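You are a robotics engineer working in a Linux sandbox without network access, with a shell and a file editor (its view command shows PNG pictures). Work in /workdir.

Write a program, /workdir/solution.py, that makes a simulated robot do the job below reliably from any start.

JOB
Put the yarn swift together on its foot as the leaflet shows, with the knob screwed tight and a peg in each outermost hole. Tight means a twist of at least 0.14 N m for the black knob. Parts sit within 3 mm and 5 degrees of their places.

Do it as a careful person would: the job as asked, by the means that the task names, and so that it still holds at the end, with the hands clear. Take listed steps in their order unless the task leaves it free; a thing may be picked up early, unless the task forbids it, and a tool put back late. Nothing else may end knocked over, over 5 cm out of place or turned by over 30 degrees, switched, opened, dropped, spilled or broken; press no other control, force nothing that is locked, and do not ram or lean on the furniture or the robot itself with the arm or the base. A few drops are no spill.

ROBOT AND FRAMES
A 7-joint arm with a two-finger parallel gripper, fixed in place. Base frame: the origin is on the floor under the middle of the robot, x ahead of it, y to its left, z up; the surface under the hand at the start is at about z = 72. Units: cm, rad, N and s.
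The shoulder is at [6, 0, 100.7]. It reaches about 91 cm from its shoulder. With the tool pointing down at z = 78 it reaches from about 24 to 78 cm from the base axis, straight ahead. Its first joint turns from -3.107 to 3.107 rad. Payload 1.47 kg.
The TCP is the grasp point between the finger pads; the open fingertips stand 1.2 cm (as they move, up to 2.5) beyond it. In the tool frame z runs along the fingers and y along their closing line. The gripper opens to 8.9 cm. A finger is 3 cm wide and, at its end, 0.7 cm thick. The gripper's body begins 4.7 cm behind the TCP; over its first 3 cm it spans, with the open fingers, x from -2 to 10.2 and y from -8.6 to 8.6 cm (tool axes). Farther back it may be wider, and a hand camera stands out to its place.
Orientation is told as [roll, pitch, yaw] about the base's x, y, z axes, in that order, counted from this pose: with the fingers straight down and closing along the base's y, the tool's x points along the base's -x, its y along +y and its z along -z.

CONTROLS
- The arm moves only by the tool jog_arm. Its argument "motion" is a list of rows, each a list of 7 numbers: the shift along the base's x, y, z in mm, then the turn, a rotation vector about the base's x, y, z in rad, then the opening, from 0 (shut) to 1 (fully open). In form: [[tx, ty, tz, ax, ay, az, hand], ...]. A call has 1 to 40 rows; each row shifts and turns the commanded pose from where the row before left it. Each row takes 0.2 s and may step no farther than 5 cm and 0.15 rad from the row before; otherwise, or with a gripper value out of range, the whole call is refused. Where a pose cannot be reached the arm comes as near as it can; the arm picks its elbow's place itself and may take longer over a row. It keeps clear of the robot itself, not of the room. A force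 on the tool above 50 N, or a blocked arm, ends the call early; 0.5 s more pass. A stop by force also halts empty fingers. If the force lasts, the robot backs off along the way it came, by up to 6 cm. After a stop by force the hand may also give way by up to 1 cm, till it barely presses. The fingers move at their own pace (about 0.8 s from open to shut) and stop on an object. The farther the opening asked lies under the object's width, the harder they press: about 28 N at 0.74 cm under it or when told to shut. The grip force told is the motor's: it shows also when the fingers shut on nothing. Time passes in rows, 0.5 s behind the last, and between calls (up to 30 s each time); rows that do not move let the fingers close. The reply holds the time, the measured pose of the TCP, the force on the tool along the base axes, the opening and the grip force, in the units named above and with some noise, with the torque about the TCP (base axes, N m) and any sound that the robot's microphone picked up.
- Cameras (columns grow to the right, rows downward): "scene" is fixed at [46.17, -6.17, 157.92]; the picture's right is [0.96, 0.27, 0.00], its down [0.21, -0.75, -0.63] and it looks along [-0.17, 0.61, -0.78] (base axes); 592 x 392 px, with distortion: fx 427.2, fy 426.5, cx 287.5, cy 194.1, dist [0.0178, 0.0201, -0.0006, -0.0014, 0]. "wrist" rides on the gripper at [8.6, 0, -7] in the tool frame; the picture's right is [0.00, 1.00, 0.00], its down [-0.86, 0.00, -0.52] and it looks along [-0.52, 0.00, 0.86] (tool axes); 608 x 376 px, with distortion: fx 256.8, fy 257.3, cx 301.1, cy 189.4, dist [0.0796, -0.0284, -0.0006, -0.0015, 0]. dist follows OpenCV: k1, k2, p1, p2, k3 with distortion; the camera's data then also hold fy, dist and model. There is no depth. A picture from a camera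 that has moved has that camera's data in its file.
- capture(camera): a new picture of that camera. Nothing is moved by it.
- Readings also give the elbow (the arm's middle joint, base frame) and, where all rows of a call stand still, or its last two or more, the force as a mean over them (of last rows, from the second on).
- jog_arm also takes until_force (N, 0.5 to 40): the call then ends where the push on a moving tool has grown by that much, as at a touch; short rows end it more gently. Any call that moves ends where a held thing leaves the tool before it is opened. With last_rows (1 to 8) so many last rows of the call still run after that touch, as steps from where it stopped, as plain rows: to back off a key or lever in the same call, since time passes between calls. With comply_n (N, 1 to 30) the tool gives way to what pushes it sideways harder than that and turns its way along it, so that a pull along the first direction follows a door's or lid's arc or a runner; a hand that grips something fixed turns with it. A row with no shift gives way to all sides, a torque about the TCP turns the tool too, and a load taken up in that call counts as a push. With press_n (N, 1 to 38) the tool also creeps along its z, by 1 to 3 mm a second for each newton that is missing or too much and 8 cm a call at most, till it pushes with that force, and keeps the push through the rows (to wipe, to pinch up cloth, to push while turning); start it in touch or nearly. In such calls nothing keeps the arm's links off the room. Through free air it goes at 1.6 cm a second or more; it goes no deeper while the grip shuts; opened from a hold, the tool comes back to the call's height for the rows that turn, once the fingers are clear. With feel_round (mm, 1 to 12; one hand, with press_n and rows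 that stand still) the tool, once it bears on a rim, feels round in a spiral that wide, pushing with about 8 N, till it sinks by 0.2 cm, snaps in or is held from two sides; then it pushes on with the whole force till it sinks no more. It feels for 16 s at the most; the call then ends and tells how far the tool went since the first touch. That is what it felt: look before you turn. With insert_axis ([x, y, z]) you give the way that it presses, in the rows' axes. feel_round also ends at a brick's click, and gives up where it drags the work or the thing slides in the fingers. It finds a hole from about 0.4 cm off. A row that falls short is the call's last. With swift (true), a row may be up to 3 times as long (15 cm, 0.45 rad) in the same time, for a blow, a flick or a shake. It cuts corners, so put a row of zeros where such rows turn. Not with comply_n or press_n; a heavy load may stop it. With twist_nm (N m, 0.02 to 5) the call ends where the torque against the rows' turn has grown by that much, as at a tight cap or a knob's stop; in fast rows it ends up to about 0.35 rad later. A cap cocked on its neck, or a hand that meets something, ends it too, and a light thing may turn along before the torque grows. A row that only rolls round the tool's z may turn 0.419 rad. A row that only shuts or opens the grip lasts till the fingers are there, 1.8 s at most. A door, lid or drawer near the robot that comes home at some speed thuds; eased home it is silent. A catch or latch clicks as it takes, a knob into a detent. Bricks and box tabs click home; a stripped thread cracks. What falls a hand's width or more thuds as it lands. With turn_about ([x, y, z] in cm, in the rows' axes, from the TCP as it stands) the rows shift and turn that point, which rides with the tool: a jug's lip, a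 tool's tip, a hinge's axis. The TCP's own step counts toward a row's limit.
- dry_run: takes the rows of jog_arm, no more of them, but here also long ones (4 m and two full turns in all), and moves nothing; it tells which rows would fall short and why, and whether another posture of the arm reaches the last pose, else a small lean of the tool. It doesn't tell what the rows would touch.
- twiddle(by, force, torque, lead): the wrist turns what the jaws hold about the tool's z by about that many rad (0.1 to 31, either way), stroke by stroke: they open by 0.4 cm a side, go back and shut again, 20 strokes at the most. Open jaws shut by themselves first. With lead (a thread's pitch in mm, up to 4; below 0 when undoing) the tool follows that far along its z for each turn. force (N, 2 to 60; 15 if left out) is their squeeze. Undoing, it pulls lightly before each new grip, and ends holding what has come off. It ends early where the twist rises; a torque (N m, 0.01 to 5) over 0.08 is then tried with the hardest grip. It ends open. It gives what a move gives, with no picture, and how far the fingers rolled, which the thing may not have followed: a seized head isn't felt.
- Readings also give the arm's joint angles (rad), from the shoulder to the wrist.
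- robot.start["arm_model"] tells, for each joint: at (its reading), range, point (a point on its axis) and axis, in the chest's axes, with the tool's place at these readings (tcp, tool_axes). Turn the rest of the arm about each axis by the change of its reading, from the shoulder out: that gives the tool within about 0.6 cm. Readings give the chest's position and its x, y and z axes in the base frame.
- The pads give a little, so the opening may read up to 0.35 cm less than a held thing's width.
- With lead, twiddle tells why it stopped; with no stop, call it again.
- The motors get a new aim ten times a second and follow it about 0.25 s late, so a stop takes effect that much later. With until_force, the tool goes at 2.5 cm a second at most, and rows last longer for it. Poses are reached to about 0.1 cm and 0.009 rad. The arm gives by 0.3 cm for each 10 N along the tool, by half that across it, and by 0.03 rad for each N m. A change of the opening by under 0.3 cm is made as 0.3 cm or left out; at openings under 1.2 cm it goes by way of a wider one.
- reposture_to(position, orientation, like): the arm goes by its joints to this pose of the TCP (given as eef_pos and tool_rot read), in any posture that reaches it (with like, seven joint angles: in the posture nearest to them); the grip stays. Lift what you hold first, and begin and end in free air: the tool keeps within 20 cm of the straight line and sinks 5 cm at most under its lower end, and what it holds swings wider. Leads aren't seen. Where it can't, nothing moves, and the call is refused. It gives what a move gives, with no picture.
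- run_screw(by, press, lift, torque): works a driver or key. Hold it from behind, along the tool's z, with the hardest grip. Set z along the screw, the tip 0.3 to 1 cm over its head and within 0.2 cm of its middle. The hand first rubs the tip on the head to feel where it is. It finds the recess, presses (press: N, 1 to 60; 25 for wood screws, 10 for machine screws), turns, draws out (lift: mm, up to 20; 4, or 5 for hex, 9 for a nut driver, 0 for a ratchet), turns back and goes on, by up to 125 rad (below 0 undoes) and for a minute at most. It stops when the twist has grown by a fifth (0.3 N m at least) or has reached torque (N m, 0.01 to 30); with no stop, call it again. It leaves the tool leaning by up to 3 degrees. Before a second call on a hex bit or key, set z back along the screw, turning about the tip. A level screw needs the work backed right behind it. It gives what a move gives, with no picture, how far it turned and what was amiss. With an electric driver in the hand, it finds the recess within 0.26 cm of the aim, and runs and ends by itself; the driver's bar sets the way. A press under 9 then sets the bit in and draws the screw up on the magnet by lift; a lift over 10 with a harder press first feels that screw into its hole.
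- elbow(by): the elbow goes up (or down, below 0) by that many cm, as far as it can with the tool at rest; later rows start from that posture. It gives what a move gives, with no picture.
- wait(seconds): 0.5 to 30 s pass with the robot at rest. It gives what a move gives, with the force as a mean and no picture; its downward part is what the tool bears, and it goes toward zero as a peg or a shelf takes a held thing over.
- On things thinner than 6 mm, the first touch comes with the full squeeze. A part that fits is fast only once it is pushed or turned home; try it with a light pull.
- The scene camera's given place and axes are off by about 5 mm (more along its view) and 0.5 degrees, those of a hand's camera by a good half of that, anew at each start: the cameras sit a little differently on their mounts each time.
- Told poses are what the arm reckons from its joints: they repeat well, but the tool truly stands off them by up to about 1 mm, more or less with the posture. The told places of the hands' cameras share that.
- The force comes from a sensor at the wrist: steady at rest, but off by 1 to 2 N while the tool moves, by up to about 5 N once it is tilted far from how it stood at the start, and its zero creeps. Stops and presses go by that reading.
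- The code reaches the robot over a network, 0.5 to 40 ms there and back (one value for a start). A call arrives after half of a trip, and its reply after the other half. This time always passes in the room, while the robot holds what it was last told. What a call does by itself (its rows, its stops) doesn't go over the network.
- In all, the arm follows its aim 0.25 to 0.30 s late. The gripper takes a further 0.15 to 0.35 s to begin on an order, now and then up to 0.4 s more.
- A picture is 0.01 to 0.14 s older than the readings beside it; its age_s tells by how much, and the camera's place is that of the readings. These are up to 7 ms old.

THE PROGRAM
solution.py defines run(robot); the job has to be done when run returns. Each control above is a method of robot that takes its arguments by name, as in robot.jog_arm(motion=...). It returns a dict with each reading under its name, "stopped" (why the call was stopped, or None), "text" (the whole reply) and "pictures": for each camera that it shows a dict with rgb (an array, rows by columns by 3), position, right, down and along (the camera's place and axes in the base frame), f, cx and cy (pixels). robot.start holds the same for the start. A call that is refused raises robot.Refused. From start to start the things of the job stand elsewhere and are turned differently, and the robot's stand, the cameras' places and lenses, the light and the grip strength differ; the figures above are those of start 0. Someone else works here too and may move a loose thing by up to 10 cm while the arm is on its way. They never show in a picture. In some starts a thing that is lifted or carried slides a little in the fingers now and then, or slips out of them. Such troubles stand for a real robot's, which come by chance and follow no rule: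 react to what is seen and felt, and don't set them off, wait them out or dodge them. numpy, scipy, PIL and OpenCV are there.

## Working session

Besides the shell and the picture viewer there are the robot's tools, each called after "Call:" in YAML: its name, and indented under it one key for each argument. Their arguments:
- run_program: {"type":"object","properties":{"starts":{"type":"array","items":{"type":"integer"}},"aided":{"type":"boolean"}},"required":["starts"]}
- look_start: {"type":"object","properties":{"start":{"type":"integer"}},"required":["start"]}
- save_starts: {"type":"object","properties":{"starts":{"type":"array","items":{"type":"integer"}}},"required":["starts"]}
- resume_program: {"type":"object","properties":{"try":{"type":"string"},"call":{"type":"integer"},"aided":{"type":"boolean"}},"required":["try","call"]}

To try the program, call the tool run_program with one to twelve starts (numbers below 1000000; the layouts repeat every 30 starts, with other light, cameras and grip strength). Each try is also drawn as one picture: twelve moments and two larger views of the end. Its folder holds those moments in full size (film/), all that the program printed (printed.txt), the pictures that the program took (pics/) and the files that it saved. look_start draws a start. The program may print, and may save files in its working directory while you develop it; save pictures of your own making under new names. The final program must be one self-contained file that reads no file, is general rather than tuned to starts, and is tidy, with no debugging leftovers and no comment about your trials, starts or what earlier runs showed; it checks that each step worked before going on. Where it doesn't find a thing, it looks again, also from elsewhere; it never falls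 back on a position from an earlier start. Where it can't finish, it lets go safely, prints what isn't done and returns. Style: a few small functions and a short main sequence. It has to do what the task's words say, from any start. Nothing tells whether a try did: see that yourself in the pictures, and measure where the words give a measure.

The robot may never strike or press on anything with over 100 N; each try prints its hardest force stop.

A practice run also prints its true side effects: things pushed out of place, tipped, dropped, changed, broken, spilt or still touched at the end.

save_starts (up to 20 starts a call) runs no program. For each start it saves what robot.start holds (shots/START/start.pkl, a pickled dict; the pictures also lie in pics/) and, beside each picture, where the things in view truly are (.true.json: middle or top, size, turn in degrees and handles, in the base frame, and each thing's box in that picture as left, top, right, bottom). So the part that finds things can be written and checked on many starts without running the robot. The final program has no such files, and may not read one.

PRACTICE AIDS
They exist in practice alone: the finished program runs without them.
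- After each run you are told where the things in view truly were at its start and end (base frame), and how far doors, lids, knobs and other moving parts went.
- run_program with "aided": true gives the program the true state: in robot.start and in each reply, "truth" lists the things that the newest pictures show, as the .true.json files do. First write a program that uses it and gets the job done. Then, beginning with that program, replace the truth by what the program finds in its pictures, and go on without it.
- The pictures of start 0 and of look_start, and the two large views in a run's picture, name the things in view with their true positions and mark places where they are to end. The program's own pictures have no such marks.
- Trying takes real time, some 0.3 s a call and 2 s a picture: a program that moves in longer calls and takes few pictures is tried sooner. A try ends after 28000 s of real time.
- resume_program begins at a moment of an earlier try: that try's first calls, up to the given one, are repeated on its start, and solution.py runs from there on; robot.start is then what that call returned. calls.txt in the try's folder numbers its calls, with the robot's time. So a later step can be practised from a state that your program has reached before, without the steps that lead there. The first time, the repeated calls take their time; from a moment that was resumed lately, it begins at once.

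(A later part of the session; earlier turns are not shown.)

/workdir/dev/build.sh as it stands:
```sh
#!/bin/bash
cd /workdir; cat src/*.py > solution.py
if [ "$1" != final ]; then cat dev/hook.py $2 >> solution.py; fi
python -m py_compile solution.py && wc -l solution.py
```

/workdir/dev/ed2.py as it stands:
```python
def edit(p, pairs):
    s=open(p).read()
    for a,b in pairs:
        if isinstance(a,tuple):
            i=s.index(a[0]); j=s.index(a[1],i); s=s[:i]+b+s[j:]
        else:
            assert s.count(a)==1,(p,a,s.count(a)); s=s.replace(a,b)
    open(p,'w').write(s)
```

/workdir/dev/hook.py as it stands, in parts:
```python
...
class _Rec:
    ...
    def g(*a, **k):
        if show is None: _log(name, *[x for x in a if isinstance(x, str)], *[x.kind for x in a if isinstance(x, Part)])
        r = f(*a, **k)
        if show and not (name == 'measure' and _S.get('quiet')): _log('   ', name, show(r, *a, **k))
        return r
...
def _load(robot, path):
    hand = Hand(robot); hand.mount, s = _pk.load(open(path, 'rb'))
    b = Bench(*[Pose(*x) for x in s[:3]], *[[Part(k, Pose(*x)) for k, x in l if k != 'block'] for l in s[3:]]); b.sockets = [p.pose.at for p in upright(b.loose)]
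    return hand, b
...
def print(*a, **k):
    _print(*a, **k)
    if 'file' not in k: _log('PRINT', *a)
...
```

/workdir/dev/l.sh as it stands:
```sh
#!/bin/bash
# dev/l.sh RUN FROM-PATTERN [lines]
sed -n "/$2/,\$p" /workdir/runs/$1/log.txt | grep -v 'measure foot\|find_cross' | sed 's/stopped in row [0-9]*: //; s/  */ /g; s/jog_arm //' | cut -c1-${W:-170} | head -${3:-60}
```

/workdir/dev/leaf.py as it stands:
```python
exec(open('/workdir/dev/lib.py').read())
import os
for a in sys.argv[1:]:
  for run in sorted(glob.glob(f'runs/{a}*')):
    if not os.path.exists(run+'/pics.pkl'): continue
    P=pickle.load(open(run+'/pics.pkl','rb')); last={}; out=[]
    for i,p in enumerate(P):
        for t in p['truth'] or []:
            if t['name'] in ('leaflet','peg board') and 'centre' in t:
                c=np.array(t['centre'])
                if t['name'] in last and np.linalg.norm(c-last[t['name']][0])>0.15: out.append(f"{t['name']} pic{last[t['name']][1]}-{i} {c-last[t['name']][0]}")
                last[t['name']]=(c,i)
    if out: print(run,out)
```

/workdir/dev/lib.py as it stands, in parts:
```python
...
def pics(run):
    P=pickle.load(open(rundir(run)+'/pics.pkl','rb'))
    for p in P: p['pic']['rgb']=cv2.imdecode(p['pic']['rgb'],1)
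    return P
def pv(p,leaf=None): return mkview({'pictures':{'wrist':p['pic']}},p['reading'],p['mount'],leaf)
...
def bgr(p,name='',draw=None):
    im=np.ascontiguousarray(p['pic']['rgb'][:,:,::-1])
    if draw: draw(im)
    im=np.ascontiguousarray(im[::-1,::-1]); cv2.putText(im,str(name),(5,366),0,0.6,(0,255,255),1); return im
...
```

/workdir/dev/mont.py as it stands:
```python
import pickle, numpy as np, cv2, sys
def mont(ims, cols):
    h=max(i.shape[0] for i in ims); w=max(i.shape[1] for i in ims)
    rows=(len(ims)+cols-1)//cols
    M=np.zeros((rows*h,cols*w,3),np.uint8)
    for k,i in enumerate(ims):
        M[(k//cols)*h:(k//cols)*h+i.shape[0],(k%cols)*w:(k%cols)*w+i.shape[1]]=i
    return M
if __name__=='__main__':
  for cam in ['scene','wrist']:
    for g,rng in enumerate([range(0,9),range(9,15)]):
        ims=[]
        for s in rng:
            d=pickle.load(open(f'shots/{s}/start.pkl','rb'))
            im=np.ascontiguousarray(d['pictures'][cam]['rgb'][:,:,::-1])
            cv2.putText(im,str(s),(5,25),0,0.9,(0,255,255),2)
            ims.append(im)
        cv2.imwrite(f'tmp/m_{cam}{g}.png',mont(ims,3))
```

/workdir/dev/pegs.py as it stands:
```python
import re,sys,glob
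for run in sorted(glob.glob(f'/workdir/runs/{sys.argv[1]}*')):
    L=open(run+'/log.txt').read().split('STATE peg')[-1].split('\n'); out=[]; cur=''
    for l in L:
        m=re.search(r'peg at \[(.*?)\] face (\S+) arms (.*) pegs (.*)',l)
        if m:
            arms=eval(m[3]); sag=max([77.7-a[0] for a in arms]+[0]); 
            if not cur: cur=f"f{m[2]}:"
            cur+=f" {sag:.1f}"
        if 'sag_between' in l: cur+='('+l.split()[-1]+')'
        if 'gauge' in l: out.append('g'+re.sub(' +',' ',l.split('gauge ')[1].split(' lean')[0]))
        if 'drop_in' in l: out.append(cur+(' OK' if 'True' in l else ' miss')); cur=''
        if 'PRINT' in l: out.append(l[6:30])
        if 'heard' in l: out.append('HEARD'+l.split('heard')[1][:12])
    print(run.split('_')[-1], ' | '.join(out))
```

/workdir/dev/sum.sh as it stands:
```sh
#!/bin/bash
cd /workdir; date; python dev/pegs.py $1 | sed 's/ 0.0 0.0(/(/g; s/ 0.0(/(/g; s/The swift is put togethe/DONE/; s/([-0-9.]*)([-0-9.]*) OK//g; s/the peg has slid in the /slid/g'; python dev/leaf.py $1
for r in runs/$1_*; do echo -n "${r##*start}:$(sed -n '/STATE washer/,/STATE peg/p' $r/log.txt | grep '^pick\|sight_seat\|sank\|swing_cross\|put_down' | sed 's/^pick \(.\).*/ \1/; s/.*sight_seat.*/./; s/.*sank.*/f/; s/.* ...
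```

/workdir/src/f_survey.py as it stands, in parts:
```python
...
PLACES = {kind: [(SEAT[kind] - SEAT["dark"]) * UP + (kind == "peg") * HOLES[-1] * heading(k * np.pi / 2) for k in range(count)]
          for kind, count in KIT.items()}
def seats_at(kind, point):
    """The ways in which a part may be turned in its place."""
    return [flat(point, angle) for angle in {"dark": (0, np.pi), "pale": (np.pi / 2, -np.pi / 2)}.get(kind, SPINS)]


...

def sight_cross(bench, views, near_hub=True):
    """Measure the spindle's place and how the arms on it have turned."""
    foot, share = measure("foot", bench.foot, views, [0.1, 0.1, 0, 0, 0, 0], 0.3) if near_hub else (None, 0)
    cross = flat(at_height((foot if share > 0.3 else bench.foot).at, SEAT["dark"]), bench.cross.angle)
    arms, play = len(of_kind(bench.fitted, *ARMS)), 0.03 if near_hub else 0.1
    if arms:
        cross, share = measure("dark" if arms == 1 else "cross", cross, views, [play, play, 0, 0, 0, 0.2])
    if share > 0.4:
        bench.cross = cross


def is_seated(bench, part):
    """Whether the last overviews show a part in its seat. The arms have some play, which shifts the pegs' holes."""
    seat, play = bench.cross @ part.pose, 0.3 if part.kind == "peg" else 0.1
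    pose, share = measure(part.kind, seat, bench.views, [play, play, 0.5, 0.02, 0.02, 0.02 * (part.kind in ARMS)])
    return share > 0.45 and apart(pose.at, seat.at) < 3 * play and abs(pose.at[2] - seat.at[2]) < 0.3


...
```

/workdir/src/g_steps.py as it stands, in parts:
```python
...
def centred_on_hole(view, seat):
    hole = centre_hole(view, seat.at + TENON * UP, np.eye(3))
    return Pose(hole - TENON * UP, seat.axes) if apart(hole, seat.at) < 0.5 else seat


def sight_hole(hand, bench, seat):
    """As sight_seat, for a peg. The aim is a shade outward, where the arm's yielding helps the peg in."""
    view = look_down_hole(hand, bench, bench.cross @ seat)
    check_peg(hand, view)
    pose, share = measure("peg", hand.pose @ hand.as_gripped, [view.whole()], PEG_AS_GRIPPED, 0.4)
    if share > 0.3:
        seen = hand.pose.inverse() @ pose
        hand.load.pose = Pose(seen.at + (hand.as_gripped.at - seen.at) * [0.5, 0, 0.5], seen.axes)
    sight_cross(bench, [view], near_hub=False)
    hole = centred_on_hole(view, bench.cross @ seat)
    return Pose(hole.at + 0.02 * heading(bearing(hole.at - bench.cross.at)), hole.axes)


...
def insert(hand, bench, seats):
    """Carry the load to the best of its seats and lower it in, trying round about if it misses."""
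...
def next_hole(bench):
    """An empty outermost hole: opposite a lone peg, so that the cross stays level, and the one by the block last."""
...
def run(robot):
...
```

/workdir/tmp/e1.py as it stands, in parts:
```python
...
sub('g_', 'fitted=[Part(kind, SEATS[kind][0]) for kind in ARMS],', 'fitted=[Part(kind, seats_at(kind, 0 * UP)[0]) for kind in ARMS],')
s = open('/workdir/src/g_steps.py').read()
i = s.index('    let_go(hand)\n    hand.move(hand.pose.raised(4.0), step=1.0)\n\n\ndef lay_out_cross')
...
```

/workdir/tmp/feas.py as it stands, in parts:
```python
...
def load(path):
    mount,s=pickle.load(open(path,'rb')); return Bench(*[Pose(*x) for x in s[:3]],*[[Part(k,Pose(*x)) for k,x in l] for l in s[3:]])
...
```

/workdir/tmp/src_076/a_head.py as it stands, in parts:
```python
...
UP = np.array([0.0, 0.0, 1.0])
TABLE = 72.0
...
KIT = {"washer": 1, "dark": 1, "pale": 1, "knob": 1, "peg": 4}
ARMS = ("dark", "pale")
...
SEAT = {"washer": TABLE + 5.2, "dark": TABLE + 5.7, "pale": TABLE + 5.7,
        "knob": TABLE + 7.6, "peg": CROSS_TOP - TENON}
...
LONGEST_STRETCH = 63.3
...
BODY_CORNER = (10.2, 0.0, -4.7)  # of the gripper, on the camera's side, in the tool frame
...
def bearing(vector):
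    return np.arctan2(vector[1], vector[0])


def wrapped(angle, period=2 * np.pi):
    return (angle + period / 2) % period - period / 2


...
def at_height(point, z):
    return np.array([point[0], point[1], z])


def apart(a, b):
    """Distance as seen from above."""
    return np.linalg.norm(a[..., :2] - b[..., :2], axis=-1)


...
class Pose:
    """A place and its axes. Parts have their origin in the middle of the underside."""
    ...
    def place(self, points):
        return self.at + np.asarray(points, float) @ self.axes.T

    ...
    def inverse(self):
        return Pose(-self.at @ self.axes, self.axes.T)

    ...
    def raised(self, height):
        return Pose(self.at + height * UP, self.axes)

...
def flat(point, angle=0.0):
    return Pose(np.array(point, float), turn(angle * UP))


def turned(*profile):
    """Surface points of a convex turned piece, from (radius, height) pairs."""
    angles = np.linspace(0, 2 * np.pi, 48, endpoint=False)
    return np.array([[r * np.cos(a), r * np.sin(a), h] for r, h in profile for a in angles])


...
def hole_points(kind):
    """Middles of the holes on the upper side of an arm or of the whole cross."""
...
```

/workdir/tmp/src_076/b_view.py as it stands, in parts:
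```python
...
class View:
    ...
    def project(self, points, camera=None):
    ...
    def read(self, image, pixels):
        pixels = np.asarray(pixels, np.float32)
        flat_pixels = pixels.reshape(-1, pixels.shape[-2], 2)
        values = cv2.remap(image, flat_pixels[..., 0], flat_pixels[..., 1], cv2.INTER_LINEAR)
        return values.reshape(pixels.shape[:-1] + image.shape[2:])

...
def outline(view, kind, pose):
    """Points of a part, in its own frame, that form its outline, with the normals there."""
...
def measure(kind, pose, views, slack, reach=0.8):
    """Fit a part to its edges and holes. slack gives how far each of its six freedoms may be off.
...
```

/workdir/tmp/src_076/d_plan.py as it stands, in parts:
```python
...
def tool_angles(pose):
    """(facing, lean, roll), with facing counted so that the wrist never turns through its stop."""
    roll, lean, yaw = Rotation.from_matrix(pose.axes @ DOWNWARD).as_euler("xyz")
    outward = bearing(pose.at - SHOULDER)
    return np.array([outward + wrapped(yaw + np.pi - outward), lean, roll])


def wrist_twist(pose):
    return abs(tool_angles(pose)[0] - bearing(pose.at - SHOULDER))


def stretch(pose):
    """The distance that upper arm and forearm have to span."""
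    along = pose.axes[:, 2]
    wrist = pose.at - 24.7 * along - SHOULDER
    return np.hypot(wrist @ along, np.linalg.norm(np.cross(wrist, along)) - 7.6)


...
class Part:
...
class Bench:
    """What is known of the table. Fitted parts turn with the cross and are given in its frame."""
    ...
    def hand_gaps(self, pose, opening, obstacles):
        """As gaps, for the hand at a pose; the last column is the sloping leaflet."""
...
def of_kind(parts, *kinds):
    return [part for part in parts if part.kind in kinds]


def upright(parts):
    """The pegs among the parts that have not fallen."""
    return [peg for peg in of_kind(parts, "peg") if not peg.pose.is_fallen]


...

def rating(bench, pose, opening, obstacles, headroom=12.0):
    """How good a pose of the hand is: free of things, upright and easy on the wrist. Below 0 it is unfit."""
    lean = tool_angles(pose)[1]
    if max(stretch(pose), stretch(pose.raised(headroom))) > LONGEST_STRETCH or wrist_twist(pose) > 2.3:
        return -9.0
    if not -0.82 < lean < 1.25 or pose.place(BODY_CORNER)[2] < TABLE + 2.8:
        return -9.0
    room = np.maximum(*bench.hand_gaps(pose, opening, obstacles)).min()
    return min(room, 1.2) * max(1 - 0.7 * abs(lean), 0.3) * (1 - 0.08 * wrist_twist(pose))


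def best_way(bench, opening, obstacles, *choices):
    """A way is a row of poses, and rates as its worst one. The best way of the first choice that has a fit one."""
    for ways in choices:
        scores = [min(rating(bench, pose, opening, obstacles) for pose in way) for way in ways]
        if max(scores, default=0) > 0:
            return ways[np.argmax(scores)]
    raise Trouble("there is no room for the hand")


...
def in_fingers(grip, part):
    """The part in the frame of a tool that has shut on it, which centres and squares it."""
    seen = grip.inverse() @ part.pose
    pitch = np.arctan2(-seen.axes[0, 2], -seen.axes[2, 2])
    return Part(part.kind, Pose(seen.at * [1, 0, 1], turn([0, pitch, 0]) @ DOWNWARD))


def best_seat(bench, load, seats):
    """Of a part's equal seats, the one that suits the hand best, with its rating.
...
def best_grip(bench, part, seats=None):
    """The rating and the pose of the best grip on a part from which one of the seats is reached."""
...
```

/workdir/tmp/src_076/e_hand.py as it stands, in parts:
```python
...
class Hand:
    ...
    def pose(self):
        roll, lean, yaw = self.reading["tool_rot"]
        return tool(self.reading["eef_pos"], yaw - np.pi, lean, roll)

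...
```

```bash
cd /workdir; cp -r src tmp/src_085; dev/sum.sh 085; n=$(grep -n 'did not get' runs/085_start245/log.txt | head -1 | cut -d: -f1); sed -n "$((n-12)),$((n+10))p" runs/085_start245/log.txt | sed 's/  */ /g' | cut -c1-200
```

```text
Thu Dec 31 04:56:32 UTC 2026
start240 f-90:(-0.02) | f90:(-0.04) | f-90:(-0.05) | f90:(-0.03) | DONE
start242 f-90:(-0.05) | f90:(0.04) | f-89:(-0.02) | f70:(0.11) | DONE
start243 f-90:(0.03) | f90:(0.05) | f-90:(0.07) | f40:(0.01) | DONE
start244 slid | f90:(-0.02) | f-90:(-0.02) | f-90:(-0.01) | f90:(0.03) | DONE
start245 the hand did not get whe | f-40:(0.01) | f90:(0.06) | f-90:(-0.01) | f70:(-0.02) | DONE
start246 f90:(0.01) | f-90:(0.02) | f-90:(-0.01) | f90:(0.04) | DONE
start247 f90:(-0.01) | f-90:(0.01) | f-90:(0.09) | f90:(0.00) | DONE
start248 f-90:(-0.04) | f90:(0.04) | f-90:(0.01) | f70:(0.00) | DONE
start249 slid | slid | f-90:(0.01) | f90:(-0.02) | f-90:(-0.01) | f90: 0.0 0.1(0.10) 0.1 | DONE
start250 f-90: 0.0 0.6(0.57) miss | f-90: 0.0 0.7(0.62) miss | f-90: 0.0 0.7(0.58) miss | f-91:(-0.00) | f89: 0.0 0.6(0.45) miss | f89:(0.05) | f-90:(0.00) | f90:(0.00) | DONE
start251 f80:(-0.01) | f-90:(-0.00) | f-89:(0.01) | f90:(0.02) | DONE
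start252 f-50:(0.04) | f90:(-0.02) | f-90:(-0.02) | f90:(0.00) | DONE
runs/085_start252 ['peg board pic34-35 [0.  0.2 0. ]']
240: w. d. p. k. | 242: w. d.... p. k. | 243: w.f d. p. k. | 244: w.f d.f p. k. | 245: w. d.f p.f k. | 246: w. d. p.f k. | 247: w. d.f p. k. | 248: w. d.f p.f k. | 249: w. d. p.f k. | 250: w. kP d.f p. k SWING k. | 251: w. d d. p.f k. | 252: w.. d.. p.f k. | 
 measure knob [44.74 47.71 79.74] ang 98.1 tilt 0.0 moved [0.02 0. 0.14] share 0.94 views 3 | err [-0.16 0.01 0.14] truetilt 0
 is_seated True knob
 sight peg [61.92 42.22 72.5 ] [-0.18 -0.08 0. ] ; [58.96 39.9 72.5 ] [-0.14 -0. 0. ] ; [64.28 39.26 72.5 ] [-0.12 -0.04 0. ] ; [61.28 36.88 72.5 ] [-0.22 -0.02 0. ] ;
STATE peg 133
pick peg
 [135] pic 37 [62.34, 43.86, 92.55] [-0.002, 0.199, 2.967]
 [137] pic 38 [59.9, 30.0, 92.57] [0.005, 0.203, 2.967]
 measure peg [61.37 36.86 72.5 ] ang 0.0 tilt 0.0 moved [ 0.09 -0.03 0. ] share 0.75 views 2 | err [-0.13 -0.04 0. ] truetilt 0
 [139] pic 39 [61.25, 36.66, 87.11] [-0.003, 0.201, -2.444]
 measure peg [61.4 36.84 72.5 ] ang 0.0 tilt 0.0 moved [ 0.03 -0.02 0. ] share 0.90 views 1 | err [-0.1 -0.06 0. ] truetilt 0
 [140] jog_arm t=483.4 [61.23, 36.88, 82.68] F [0.0, 0.4, -0.1] w 2.81 
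insert
PRINT the hand did not get where it should; looking again
put_down
 [145] pic 40 [60.26, 36.03, 86.67] [0.005, 0.192, -2.447]
 measure peg [60.45 35.93 76.42] ang -140.3 tilt 1.4 moved [ 0.11 -0.1 -0.06] share 0.89 views 1 | err [-0.02 -0.07 -0.08] truetilt 1
 centred_on_hole [61.42 36.85 72.5 ] shift [ 0.11 -0.07 0. ] False
 [150] jog_arm t=509.9 [61.35, 36.75, 82.75] F [-0.5, 0.4, 0.0] w 1.67 
 let_go peg [61.45 36.88 72.5 ] F [-0.5, 0.4, 0.0]
survey peg
 [155] pic 41 [27.38, 58.66, 105.92] [-0.001, -0.005, -0.761]
 [157] pic 42 [44.02, 51.19, 106.07] [-0.001, 0.122, -2.328]
 [159] pic 43 [55.6, 33.15, 106.0] [0.004, -0.003, 2.384]
```

```bash
cd /workdir && W=190 dev/l.sh 085_start250 'STATE peg' 110 | grep -v 'is_seated\|views 3\|jog_arm\|t=' | head -64; W=150 dev/l.sh 085_start245 'STATE peg' 80 | grep -A3 '^insert' | head -20
```

```text
STATE peg 171
pick peg
 [173] pic 52 [66.16, 34.48, 92.63] [-0.002, 0.103, 3.142]
 [175] pic 53 [66.24, 20.38, 92.62] [-0.002, 0.103, 3.142]
 measure peg [66.23 27.4 72.5 ] ang 0.0 tilt 0.0 moved [-0.06 -0.02 0. ] share 0.79 views 2 | err [-0.07 0. 0. ] truetilt 0
 [177] pic 54 [66.2, 27.46, 87.02] [-0.002, 0.094, 3.138]
 measure peg [66.25 27.41 72.5 ] ang 0.0 tilt 0.0 moved [0.02 0.01 0. ] share 0.95 views 1 | err [-0.05 0.01 0. ] truetilt 0
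insert
 [182] pic 55 [48.08, 53.35, 92.19] [-0.003, 0.099, 3.094]
 measure peg [48.15 53.37 81.94] ang 177.3 tilt 0.2 moved [ 0.02 -0. -0.01] share 1.00 views 1 | err [-0.04 -0.04 0.04] truetilt 0
 measure peg [48.15 53.37 81.95] ang 177.3 tilt 0.2 moved [ 0.03 -0. -0. ] share 1.00 views 1 | err [-0.03 -0.04 0.05] truetilt 0
 measure cross [48.45 37.08 77.7 ] ang 85.0 tilt 0.0 moved [ 0.09 -0.14 0. ] share 0.45 views 1 | err [-0.05 -0.02 0. ] truetilt 0
 centred_on_hole [49.88 53.22 78. ] shift [0. 0. 0.] True
 sight_hole [49.88 53.24 78. ] shift [0. 0.02 0. ]
 [185] pic 56 [49.76, 53.23, 90.22] [-0.001, 0.106, 3.051]
 peg at [ 0.01 -0.02 1.98] face -90 arms [[77.7, 79.5], [77.7, 79.5]] pegs [(85.0, 0)]
 measure peg [49.97 53.18 79.96] ang 174.8 tilt 0.7 moved [ 0.09 -0.05 -0.02] share 0.99 views 1 | err [ 0.01 -0.01 -0.04] truetilt 0
 [187] pic 57 [49.78, 53.23, 89.19] [-0.001, 0.106, 3.051]
 peg at [ 0.03 -0.02 0.95] face -90 arms [[77.1, 80.3], [77.6, 79.7]] pegs [(84.0, 0)]
 sag_between 0.57
 drop_in False
 [190] pic 58 [48.55, 53.37, 92.3] [0.001, 0.101, 3.053]
 measure peg [48.64 53.32 82.02] ang 174.9 tilt 0.3 moved [ 0.03 -0.03 -0.03] share 1.00 views 1 | err [-0.05 0.04 -0.08] truetilt 0
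 measure peg [48.66 53.32 82.06] ang 174.9 tilt 0.3 moved [ 0.05 -0.03 -0. ] share 1.00 views 1 | err [-0.03 0.04 -0.04] truetilt 0
 measure cross [48.48 37.09 77.7 ] ang 85.2 tilt 0.0 moved [ 0.12 -0.13 0. ] share 0.47 views 1 | err [-0.02 -0.01 0. ] truetilt 0
 centred_on_hole [49.84 53.24 78. ] shift [0. 0. 0.] True
 sight_hole [49.84 53.26 78. ] shift [0. 0.02 0. ]
 [197] pic 59 [49.75, 53.24, 90.1] [-0.004, 0.1, 3.058]
 peg at [-0.01 -0.01 1.86] face -90 arms [[77.7, 79.5], [77.7, 79.5]] pegs [(84.9, 0)]
 measure peg [49.91 53.28 79.83] ang 175.2 tilt 0.4 moved [ 0.1 -0. -0.03] share 0.99 views 1 | err [-0.02 -0.03 -0.07] truetilt 0
 [199] pic 60 [49.8, 53.27, 89.14] [-0.004, 0.1, 3.058]
 peg at [0.04 0.02 0.9 ] face -90 arms [[77.0, 80.3], [77.6, 79.7]] pegs [(83.9, 0)]
 sag_between 0.62
 drop_in False
 [202] pic 61 [48.53, 53.35, 92.25] [-0.004, 0.1, 3.058]
 measure peg [48.62 53.35 81.97] ang 175.2 tilt 0.1 moved [ 0.03 -0.04 -0.04] share 1.00 views 1 | err [-0.07 0.05 -0.03] truetilt 0
 measure peg [48.64 53.35 82.01] ang 175.2 tilt 0.1 moved [ 0.05 -0.04 -0. ] share 1.00 views 1 | err [-0.05 0.04 0.01] truetilt 0
 measure cross [48.48 37.09 77.7 ] ang 85.2 tilt 0.0 moved [ 0.12 -0.13 0. ] share 0.48 views 1 | err [-0.02 -0.01 0. ] truetilt 0
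 centred_on_hole [49.84 53.23 78. ] shift [0. 0. 0.] True
 sight_hole [49.84 53.25 78. ] shift [0. 0.02 0. ]
 [211] pic 62 [49.77, 53.2, 90.17] [-0.008, 0.107, 3.058]
 peg at [ 0.01 -0.01 1.93] face -90 arms [[77.7, 79.5], [77.7, 79.5]] pegs [(84.9, 0)]
 measure peg [50. 53.23 79.9 ] ang 175.3 tilt 0.8 moved [ 0.09 -0.04 -0.04] share 0.99 views 1 | err [ 0.03 0.01 -0.01] truetilt 0
 [213] pic 63 [49.79, 53.23, 89.15] [-0.008, 0.107, 3.058]
 peg at [0.03 0.02 0.91] face -90 arms [[77.0, 80.3], [77.6, 79.7]] pegs [(83.9, 0)]
 sag_between 0.58
 drop_in False
 [216] pic 64 [48.53, 53.4, 92.23] [-0.005, 0.101, 3.058]
 measure peg [48.61 53.41 81.96] ang 175.2 tilt 0.2 moved [ 0.02 -0.03 -0.03] share 1.00 views 1 | err [ 0.02 0. -0.04] truetilt 0
 measure peg [48.63 53.41 81.99] ang 175.2 tilt 0.2 moved [ 0.03 -0.04 -0. ] share 1.00 views 1 | err [ 0.04 -0. -0.01] truetilt 0
 measure cross [48.25 37.1 77.7 ] ang 85.3 tilt 0.0 moved [-0.11 -0.13 0. ] share 0.48 views 1 | err [-0.25 -0. 0. ] truetilt 0
 centred_on_hole [49.37 53.23 78. ] shift [-0.22 -0.01 0. ] False
 sight_hole [49.37 53.25 78. ] shift [-0.22 0.01 0. ]
 [221] pic 65 [49.21, 53.32, 90.12] [0.004, 0.101, 3.06]
 peg at [-0.01 -0.02 1.88] face -91 arms [[77.7, 79.5], [77.7, 79.5]] pegs [(84.9, 0)]
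 measure peg [49.37 53.24 79.86] ang 175.3 tilt 0.6 moved [ 0.1 -0.04 -0.02] share 1.00 views 1 | err [ 0.03 -0.03 -0.04] truetilt 0
 [223] pic 66 [49.2, 53.32, 89.26] [0.004, 0.101, 3.06]
 peg at [-0.02 -0.02 1.02] face -91 arms [[77.7, 79.5], [77.7, 79.5]] pegs [(84.0, 0)]
 sag_between -0.00
 [225] pic 67 [49.2, 53.33, 88.86] [0.004, 0.101, 3.06]
 peg at [-0.02 -0.01 0.62] face -91 arms [[77.7, 79.5], [77.7, 79.5]] pegs [(83.6, 0)]
 sag_between 0.00
 [227] pic 68 [49.21, 53.35, 88.48] [0.004, 0.101, 3.06]
 peg at [-0.01 0.01 0.24] face -91 arms [[77.7, 79.5], [77.7, 79.5]] pegs [(83.3, 0)]
insert
PRINT the hand did not get where it should; looking again
put_down
 [145] pic 40 [60.26, 36.03, 86.67] [0.005, 0.192, -2.447]
--
insert
 [170] pic 47 [41.69, 62.53, 92.15] [0.007, 0.202, -2.126]
 measure peg [41.98 62.6 82. ] ang -121.9 tilt 1.4 moved [ 0.14 -0.04 -0.06] share 0.98 views 1 | err [-0.03 -0.05 -0.1 ] truetilt 1
 measure peg [41.99 62.62 82.06] ang -121.9 tilt 1.4 moved [ 0.16 -0.01 -0. ] share 0.96 views 1 | err [-0.01 -0.02 -0.04] truetilt 1
```

```bash
cd /workdir && cat > tmp/v.py <<'E'
import sys; sys.path.insert(0,'dev')
from lib import *
P=pics('085_start250'); p=P[55]; v=pv(p)
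cross=flat([48.45,37.08,77.7],np.radians(85))
def draw(im):
    for q in v.project(cross.place(hole_points('cross'))): cv2.circle(im,tuple(int(x) for x in q),2,(0,0,255),-1)
    pts,_=outline(v,'cross',cross)
    for q in v.project(cross.place(pts)): cv2.circle(im,tuple(int(x) for x in q),0,(0,255,0),-1)
cv2.imwrite('tmp/a.png',cv2.resize(bgr(p,55,draw),None,fx=2,fy=2))
print([(t['name'],t['yaw']) for t in p['truth'] if 'arm' in t['name']])
E
python tmp/v.py; grep 'measure cross\|find_cross\|swing_cross' runs/085_start250/log.txt | sed 's/  */ /g' | cut -c1-110 | head -20
```

```text
[('dark swift arm', -3.0), ('pale swift arm', -95.0)]
 find_cross [105.]
 find_cross [105.]
 measure cross [48.48 37.13 77.7 ] ang 104.8 tilt 0.0 moved [ 0.08 -0.05 0. ] share 0.83 views 3 | err [-0.02 
 find_cross [105.]
 measure cross [48.48 37.14 77.7 ] ang 104.8 tilt 0.0 moved [ 0.08 -0.05 0. ] share 0.83 views 3 | err [-0.02 
 swing_cross 84.83744456075986
 find_cross [87.]
 measure cross [48.48 37.12 77.7 ] ang 87.0 tilt 0.0 moved [ 0.04 -0.04 0. ] share 0.52 views 3 | err [-0.02 0
 measure cross [48.46 37.08 77.7 ] ang 87.0 tilt 0.0 moved [ 0.02 -0.05 0. ] share 0.48 views 1 | err [-0.04 -
 find_cross [87.]
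 measure cross [48.48 37.12 77.7 ] ang 87.0 tilt 0.0 moved [ 0.06 -0.04 0. ] share 0.54 views 3 | err [-0.02 0
 measure cross [48.45 37.08 77.7 ] ang 85.0 tilt 0.0 moved [ 0.09 -0.14 0. ] share 0.45 views 1 | err [-0.05 -
 measure cross [48.48 37.09 77.7 ] ang 85.2 tilt 0.0 moved [ 0.12 -0.13 0. ] share 0.47 views 1 | err [-0.02 -
 measure cross [48.48 37.09 77.7 ] ang 85.2 tilt 0.0 moved [ 0.12 -0.13 0. ] share 0.48 views 1 | err [-0.02 -
 measure cross [48.25 37.1 77.7 ] ang 85.3 tilt 0.0 moved [-0.11 -0.13 0. ] share 0.48 views 1 | err [-0.25 -0
 find_cross [87.]
 measure cross [48.45 37.07 77.7 ] ang 85.3 tilt 0.0 moved [ 0.02 -0.08 0. ] share 0.55 views 3 | err [-0.05 -
 measure cross [48.43 37.1 77.7 ] ang 85.4 tilt 0.0 moved [ 0.07 -0.12 0. ] share 0.56 views 1 | err [-0.07 -0
 measure cross [48.53 37.14 77.7 ] ang 86.3 tilt 0.0 moved [ 0.17 -0.08 0. ] share 0.76 views 1 | err [0.03 0.
 find_cross [87.]
```

View /workdir/tmp/a.png

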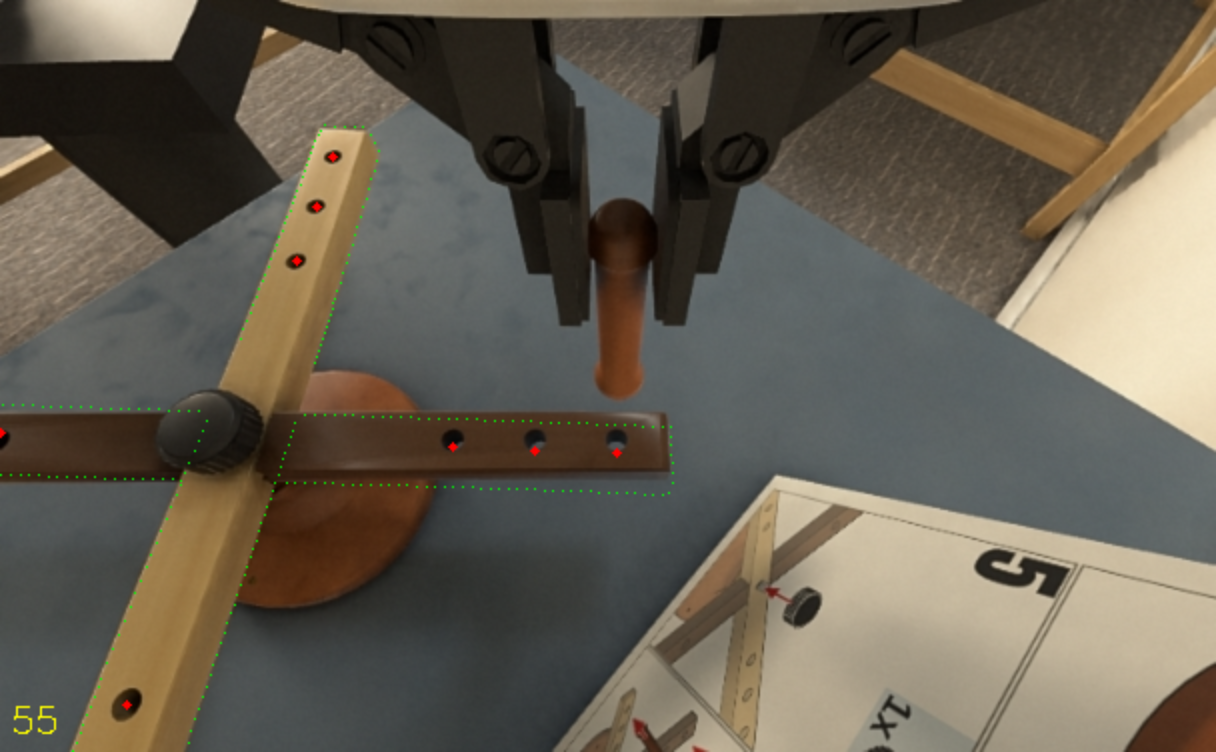

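```bash
cd /workdir && cat > tmp/v.py <<'E'
import sys,re; sys.path.insert(0,'dev')
from lib import *
from multiprocessing import Pool
def one(run):
    P=pics(run); out=[]; cross=None; L=open(run+'/log.txt').read().split('\n')
    for i,l in enumerate(L):
        m=re.search(r'\] pic (\d+)',l)
        if m: k=int(m[1])
        m=re.search(r'measure cross \[(.*?)\] ang (\S+).*views 3',l)
        if m: cross=flat([float(x) for x in m[1].split()],np.radians(float(m[2])))
        m=re.search(r'centred_on_hole \[(.*?)\] shift \[(.*?)\] (\w+)',l)
        if m and 'sight_hole' in L[i+1]:
            old=np.array([float(x) for x in m[1].split()]); sh=np.array([float(x) for x in m[2].split()])
            v=pv(P[k]); b=np.round((bearing(old-cross.at)-cross.angle)/(np.pi/2))*np.pi/2
            arm,share=measure('pale',cross@flat(0*UP,b),[v],[.1,.1,0,0,0,.2])
            seat=arm@flat([16.2,0,.3]); h=centred_on_hole(v,seat)
            out.append((run[-3:],k,share,apart(h.at,seat.at),h is seat,np.hypot(*sh[:2]),m[3],apart(h.at,old)))
    return out
R=sum(Pool(6).map(one,sorted(glob.glob('runs/085_*')+glob.glob('runs/076_*'))),[])
a=np.array([[r[2],r[3],r[5],r[7]] for r in R]); print(len(R),'share min',a[:,0].min(),'shift new rms/max',np.sqrt((a[:,1]**2).mean()),a[:,1].max(),'old',np.sqrt((a[:,2]**2).mean()),a[:,2].max())
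for r in R:
    if r[4] or r[6]=='True' or r[7]>.03 or r[3]>.15 or r[2]<.55: print(r)
E
nproc; python tmp/v.py
```

```text
2
100 share min 0.5414634146341464 shift new rms/max 0.01924722268215698 0.07445240917174795 old 0.08261355820929153 0.35000000000000003
('191', 74, np.float64(0.5414634146341464), np.float64(0.03326971022500606), False, np.float64(0.022360679774997897), 'False', np.float64(0.006011481890259877))
('224', 52, np.float64(0.7096774193548387), np.float64(0.00996628452215694), False, np.float64(0.0), 'True', np.float64(0.480044119725029))
('224', 61, np.float64(0.7203389830508474), np.float64(0.005575125058635104), False, np.float64(0.0), 'True', np.float64(0.4818233164796406))
('224', 86, np.float64(0.6948356807511737), np.float64(0.017423098535114808), False, np.float64(0.0), 'True', np.float64(0.41035569851395065))
('245', 47, np.float64(0.5423728813559322), np.float64(0.029202461352027486), False, np.float64(0.03162277660168379), 'False', np.float64(0.004754770279910194))
('250', 55, np.float64(0.6367924528301887), np.float64(0.010297118582344417), False, np.float64(0.0), 'True', np.float64(0.5664415824135131))
('250', 58, np.float64(0.6320754716981132), np.float64(0.014574039368833686), False, np.float64(0.0), 'True', np.float64(0.4844608181457682))
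('250', 61, np.float64(0.6350710900473934), np.float64(0.009263096871672734), False, np.float64(0.0), 'True', np.float64(0.4732463176719035))
('250', 75, np.float64(0.6715686274509803), np.float64(0.009274944544461853), False, np.float64(0.07), 'False', np.float64(0.41912045178187496))
```

```bash
cd /workdir; python - <<'E'
import sys; sys.path.insert(0,'dev')
from ed2 import edit
edit('src/f_survey.py', [(('def sight_cross(','def is_seated('), '''def sight_cross(bench, views):
    """Measure the spindle's place and how the arms on it have turned."""
    foot, share = measure("foot", bench.foot, views, [0.1, 0.1, 0, 0, 0, 0], 0.3)
    cross = flat(at_height((foot if share > 0.3 else bench.foot).at, SEAT["dark"]), bench.cross.angle)
    arms = len(of_kind(bench.fitted, *ARMS))
    if arms:
        cross, share = measure("dark" if arms == 1 else "cross", cross, views, [0.03, 0.03, 0, 0, 0, 0.2])
    if share > 0.4:
        bench.cross = cross


''')])
edit('src/g_steps.py', [('''    sight_cross(bench, [view], near_hub=False)
''','''    to_arm = flat(0 * UP, bearing(seat.at))
    arm, share = measure("pale", bench.cross @ to_arm, [view], [0.1, 0.1, 0, 0, 0, 0.2])
    if share > 0.4:
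        bench.cross = arm @ to_arm.inverse()
'''), ('''"""As sight_seat, for a peg. The aim is a shade outward, where the arm's yielding helps the peg in."""''',
'''"""As sight_seat, for a peg. Its arm is measured alone, as the two have play. The aim is a shade outward, which helps it in."""''')])
E
python - <<'E'
import pickle,sys
sys.path.insert(0,'dev')
from lib import *
st=pickle.load(open('runs/085_start245/state_peg.pkl','rb'))[1]
print(st[1][0], np.degrees(Pose(*st[1]).angle))
E
sed -n '138,146p' runs/085_start245/calls.txt; grep -n 'f-40\|face -40' runs/085_start245/log.txt | head -2; W=150 dev/l.sh 085_start245 'STATE peg' 60 | grep -A14 '^pick' | tail -22
```

```text
[44.73 47.71 77.7 ] 98.06197932364032
138 478.8 s jog_arm
139 478.8 s capture
140 483.4 s jog_arm
141 485.0 s jog_arm
142 486.8 s jog_arm
143 492.4 s jog_arm
144 498.3 s jog_arm
145 498.3 s capture
146 499.8 s jog_arm
194:      peg at [0.03 0.01 1.89] face -40 arms [[77.7, 79.5], [77.7, 79.5]] pegs [(84.9, 0)]
198:      peg at [0.05 0.   0.94] face -40 arms [[77.7, 79.5], [77.7, 79.5]] pegs [(83.9, 0)]
put_down
 [145] pic 40 [60.26, 36.03, 86.67] [0.005, 0.192, -2.447]
 measure peg [60.45 35.93 76.42] ang -140.3 tilt 1.4 moved [ 0.11 -0.1 -0.06] share 0.89 views 1 | err [-0.02 -0.07 -0.08] truetilt 1
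 centred_on_hole [61.42 36.85 72.5 ] shift [ 0.11 -0.07 0. ] False
 [150] t=509.9 [61.35, 36.75, 82.75] F [-0.5, 0.4, 0.0] w 1.67 
 let_go peg [61.45 36.88 72.5 ] F [-0.5, 0.4, 0.0]
--
pick peg
 [161] pic 44 [54.29, 45.1, 92.58] [-0.001, 0.202, -2.447]
 [163] pic 45 [63.34, 34.4, 92.61] [-0.002, 0.203, -2.44]
 measure peg [59.04 39.86 72.5 ] ang 0.0 tilt 0.0 moved [ 0.06 -0.03 0. ] share 0.92 views 2 | err [-0.06 -0.04 0. ] truetilt 0
 [165] pic 46 [58.92, 39.74, 87.02] [0.002, 0.195, -2.441]
 measure peg [59.06 39.84 72.5 ] ang 0.0 tilt 0.0 moved [ 0.03 -0.02 0. ] share 0.84 views 1 | err [-0.04 -0.06 0. ] truetilt 0
 [166] t=547.0 [58.96, 39.78, 82.6] F [0.0, 0.3, -0.1] w 2.77 
insert
 [170] pic 47 [41.69, 62.53, 92.15] [0.007, 0.202, -2.126]
 measure peg [41.98 62.6 82. ] ang -121.9 tilt 1.4 moved [ 0.14 -0.04 -0.06] share 0.98 views 1 | err [-0.03 -0.05 -0.1 ] truetilt 1
 measure peg [41.99 62.62 82.06] ang -121.9 tilt 1.4 moved [ 0.16 -0.01 -0. ] share 0.96 views 1 | err [-0.01 -0.02 -0.04] truetilt 1
 measure cross [44.78 47.71 77.7 ] ang 98.0 tilt 0.0 moved [ 0.1 -0.01 0. ] share 0.69 views 1 | err [-0.12 0.01 0. ] truetilt 0
 centred_on_hole [42.56 63.74 78. ] shift [ 0.03 -0.01 0. ] False
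 sight_hole [42.55 63.76 78. ] shift [0.02 0.01 0. ]
 [180] pic 48 [42.58, 63.6, 89.98] [-0.023, 0.197, -2.131]
```

```bash
cd /workdir && cp runs/085_start245/state_peg.pkl tmp/st.pkl; cat > tmp/x.py <<'E'
def _run(robot):
    hand, bench = _load(robot, '/workdir/tmp/st.pkl')
    print(hand.reading['text'][:900])
E
dev/build.sh dev tmp/x.py
```

```text
1542 solution.py
```

Call:
resume_program:
  try: "085_start245"
  call: 143

```text
start 245: the program ran to its end; ended at 492 s after 0 calls; force stops 0; side effects: sw peg2 is still touched; picture: runs/086_start245/film.png
truly, at the start (base frame, cm): brass washer middle [50.0, 30.3, 73.4], turned -52.0 degrees; dark swift arm middle [30.5, 63.8, 72.9], turned -48.0 degrees; pale swift arm middle [29.6, 73.3, 72.9], turned -46.0 degrees; swift peg middle [64.4, 39.3, 77.5], turned -52.0 degrees; swift peg middle [62.1, 42.3, 77.5], turned -52.0 degrees; swift peg middle [61.5, 36.9, 77.5], turned -52.0 degrees; swift peg middle [59.1, 39.9, 77.5], turned -52.0 degrees; black knob middle [29.7, 52.1, 73.0], turned -130.0 degrees; peg board middle [53.5, 33.1, 73.0], turned -52.0 degrees
truly, at the end (base frame, cm): dark swift arm middle [44.9, 47.7, 78.6], turned 8.0 degrees; pale swift arm middle [44.9, 47.8, 78.6], turned -82.0 degrees; swift peg middle [64.4, 39.3, 77.5], turned -52.0 degrees; swift peg middle [62.1, 42.3, 77.5], turned -52.0 degrees; swift peg middle [38.2, 57.4, 88.3], turned -174.0 degrees; swift peg middle [59.1, 39.9, 77.5], turned -52.0 degrees; black knob middle [44.9, 47.7, 80.6], turned -178.0 degrees; leaflet middle [67.8, 63.5, 85.3], turned -45.0 degrees; peg board middle [53.5, 33.1, 73.0], turned -52.0 degrees
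clock: 492.4
eef_pos: [38.15, 57.6, 93.47]
tool_rot: [-0.004, 0.195, 1.714]
contact_force: [0.0, 0.3, -0.5]
wrist_torque: [-0.07, 0.0, 0.0]
gripper_width: 1.67
finger_force: 28.0
joint angles: [1.122, 1.115, -0.072, 0.393, -0.056, 1.792, 2.505]
elbow: [18.8, 25.61, 108.91]
out of reach, approached as far as the arm can: row 24 (row 24: the arm is stretched; short by 0.5 cm and 0.0 rad)
joints allow a turn about the tool's z of: [0.524, -5.585]
chest position: [0.0, -0.0, 100.71]
chest axes: [[1.0, 0.0, 0.0], [0.0, 1.0, 0.0], [0.0, 0.0, 1.0]]
```

```bash
cd /workdir && cat tmp/feas.py | head -40; python - <<'E'
import sys; sys.path.insert(0,'dev')
from ed2 import edit
edit('src/d_plan.py', [(('def rating(','def best_way('), '''def rating(bench, pose, opening, obstacles, headroom=12.0):
    """How good a pose of the hand is: free of things, well within reach, upright and easy on the wrist. Below 0 it is unfit."""
    lean, reserve = tool_angles(pose)[1], LONGEST_STRETCH - max(stretch(pose), stretch(pose.raised(headroom)))
    if reserve < -1 or wrist_twist(pose) > 2.3 or not -0.82 < lean < 1.25 or pose.place(BODY_CORNER)[2] < TABLE + 2.8:
        return -9.0
    room = np.maximum(*bench.hand_gaps(pose, opening, obstacles)).min()
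    return min(room, 0.6 + reserve, 1.2) * max(1 - 0.7 * abs(lean), 0.3) * (1 - 0.08 * wrist_twist(pose))


''')])
E
```

```text
exec(open('/workdir/dev/lib.py').read())
from multiprocessing import Pool
def load(path):
    mount,s=pickle.load(open(path,'rb')); return Bench(*[Pose(*x) for x in s[:3]],*[[Part(k,Pose(*x)) for k,x in l] for l in s[3:]])
def job(run):
    s=f"{int(run.split('start')[1])%30:2d}"
    for kind in KIT:
        b=load(f'{run}/state_{kind}.pkl')
        for n in range(KIT[kind]):
            pt=next_hole(b) if kind=='peg' else PLACES[kind][0]; seats=seats_at(kind,pt)
            part=max(of_kind(b.loose,kind),key=lambda p:best_grip(b,p,seats)[0]); g=best_grip(b,part,seats)
            ld=in_fingers(grip_at(part,*g[1:]),part); r,seat=best_seat(b,ld,seats)
            s+=f" {kind[:2]} {g[0]:.2f}/{g[2]:.1f}/{r:.2f}"+(f"/{abs(np.degrees(wrapped(seat.angle-bearing(seat.at),np.pi))):.0f}" if kind=='peg' else '')
            b.loose.remove(part); b.fitted.append(Part(kind,seat))
    return s
runs=sorted(glob.glob('runs/051_*'))+['runs/039_start31','runs/039_start33','runs/040_start65']
print('\n'.join(Pool(2).map(job,runs)))
```

```bash
cd /workdir && sed -i 's/min(room, 0.6 + reserve, 1.2)/min(room, 0.3 + reserve, 1.2)/' src/d_plan.py && cat > tmp/feas.py <<'E'
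exec(open('/workdir/dev/lib.py').read())
from multiprocessing import Pool
def load(path):
    mount,s=pickle.load(open(path,'rb')); b=Bench(*[Pose(*x) for x in s[:3]],*[[Part(k,Pose(*x)) for k,x in l] for l in s[3:]]); b.sockets=[p.pose.at for p in upright(b.loose)]; return b
def job(run):
    s=f"{int(run.split('start')[1])%30:2d}"
    for kind in KIT:
        b=load(f'{run}/state_{kind}.pkl')
        for n in range(KIT[kind]):
            pt=next_hole(b) if kind=='peg' else PLACES[kind][0]; seats=seats_at(kind,pt)
            part=max(of_kind(b.loose,kind),key=lambda p:best_grip(b,p,seats)[0]); g=best_grip(b,part,seats)
            if g[1] is None: s+=f' {kind} NONE'; continue
            ld=in_fingers(g[1],part); r,seat=best_seat(b,ld,seats)
            s+=f" {kind[:2]} {g[0]:.2f}/{tool_angles(g[1])[1]:.1f}/{r:.2f}"+(f"/{abs(np.degrees(wrapped(seat.angle-bearing(seat.at),np.pi))):.0f}" if kind=='peg' else '')
            b.loose.remove(part); b.fitted.append(Part(kind,seat))
    return s.replace('0.','.').replace('-.0/','.0/')
runs=sorted(glob.glob('runs/085_*'))+['runs/076_start241','runs/076_start223','runs/076_start224']
print('\n'.join(Pool(2).map(job,runs)))
E
python tmp/feas.py
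```

```text
 0 wa 1.20/.0/1.20 da 1.19/.0/1.13 pa .75/.5/.72 kn 1.08/.1/1.11 pe .37/.1/1.03/90 pe 1.20/.0/1.15/90 pe 1.09/.0/1.15/90 pe 1.20/.0/1.11/90
 2 wa 1.19/.0/1.19 da 1.14/.0/1.14 pa 1.06/.1/1.02 kn .86/.0/1.19 pe .38/.1/1.05/90 pe 1.11/.1/1.09/90 pe 1.09/.0/1.13/90 pe 1.03/.2/.69/60
 3 wa 1.16/.0/1.20 da 1.17/.0/1.06 pa 1.16/.0/1.18 kn 1.12/.0/1.20 pe .40/.0/1.16/90 pe 1.18/.0/1.19/90 pe 1.04/.1/1.00/90 pe 1.03/.2/.44/20
 4 wa 1.16/.0/1.20 da 1.15/.0/1.06 pa 1.14/.0/1.19 kn 1.13/.0/1.19 pe .39/.1/.89/80 pe 1.19/.0/1.07/90 pe 1.11/.0/1.16/90 pe 1.19/.0/1.18/90
 5 wa 1.19/.0/1.20 da 1.15/.0/1.12 pa .91/.3/.89 kn 1.18/.0/1.20 pe .26/.4/.80/90 pe 1.19/.0/1.15/90 pe .59/.3/.90/90 pe .94/.3/.64/60
 6 wa 1.16/.0/1.20 da 1.15/.0/1.06 pa 1.15/.0/1.19 kn .82/.4/.86 pe .43/.1/.89/80 pe 1.19/.0/1.06/90 pe 1.11/.0/1.16/90 pe 1.19/.0/1.18/90
 7 wa 1.20/.0/1.20 da 1.15/.0/1.07 pa 1.14/.0/1.17 kn 1.13/.0/1.19 pe .41/.1/.99/90 pe 1.20/.0/1.09/90 pe 1.08/.0/1.15/90 pe 1.19/.0/1.19/90
 8 wa 1.18/.0/1.20 da .43/.0/1.09 pa 1.15/.0/1.15 kn 1.19/.0/1.20 pe .37/.1/1.05/90 pe 1.20/.0/1.18/90 pe .92/.2/.96/90 pe 1.03/.2/.61/60
 9 wa 1.19/.0/1.20 da 1.14/.0/1.13 pa 1.05/.1/1.03 kn .83/.0/1.20 pe .37/.1/1.02/90 pe 1.20/.0/1.14/90 pe 1.08/.0/1.17/90 pe 1.19/.0/1.11/90
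10 wa 1.17/.0/1.20 da 1.18/.0/1.09 pa 1.14/.0/1.15 kn 1.07/.0/1.19 pe .39/.1/.99/90 pe 1.10/.1/1.07/90 pe .95/.2/.99/90 pe 1.03/.2/.95/90
11 wa 1.20/.0/1.20 da 1.14/.0/1.07 pa 1.05/.1/1.10 kn 1.18/.0/1.20 pe .38/.1/.75/70 pe 1.19/.0/1.08/90 pe 1.08/.0/1.15/90 pe 1.19/.0/1.19/90
12 wa 1.20/.0/1.19 da 1.07/.1/1.05 pa .55/.6/.65 kn .76/.5/.78 pe .40/.1/.22/40 pe 1.20/.0/1.14/90 pe 1.09/.0/1.16/90 pe 1.11/.1/.96/90
 1 wa 1.19/.0/1.19 da 1.07/.1/1.04 pa .74/.5/.73 kn 1.11/.0/1.20 pe .26/.3/.72/70 pe 1.09/.0/1.16/90 pe 1.19/.0/1.14/90 pe .94/.3/.42/40
13 wa 1.16/.0/1.19 da 1.16/.0/1.07 pa 1.17/.0/1.17 kn 1.17/.0/1.19 pe .35/.1/.99/90 pe 1.20/.0/1.09/90 pe 1.12/.0/1.14/90 pe 1.19/.0/1.19/90
14 wa 1.17/.0/1.20 da 1.17/.0/1.06 pa 1.17/.0/1.18 kn .74/.4/.86 pe .37/.1/1.08/90 pe 1.02/.2/1.02/90 pe .56/.4/.77/90 pe .94/.3/.55/50
```

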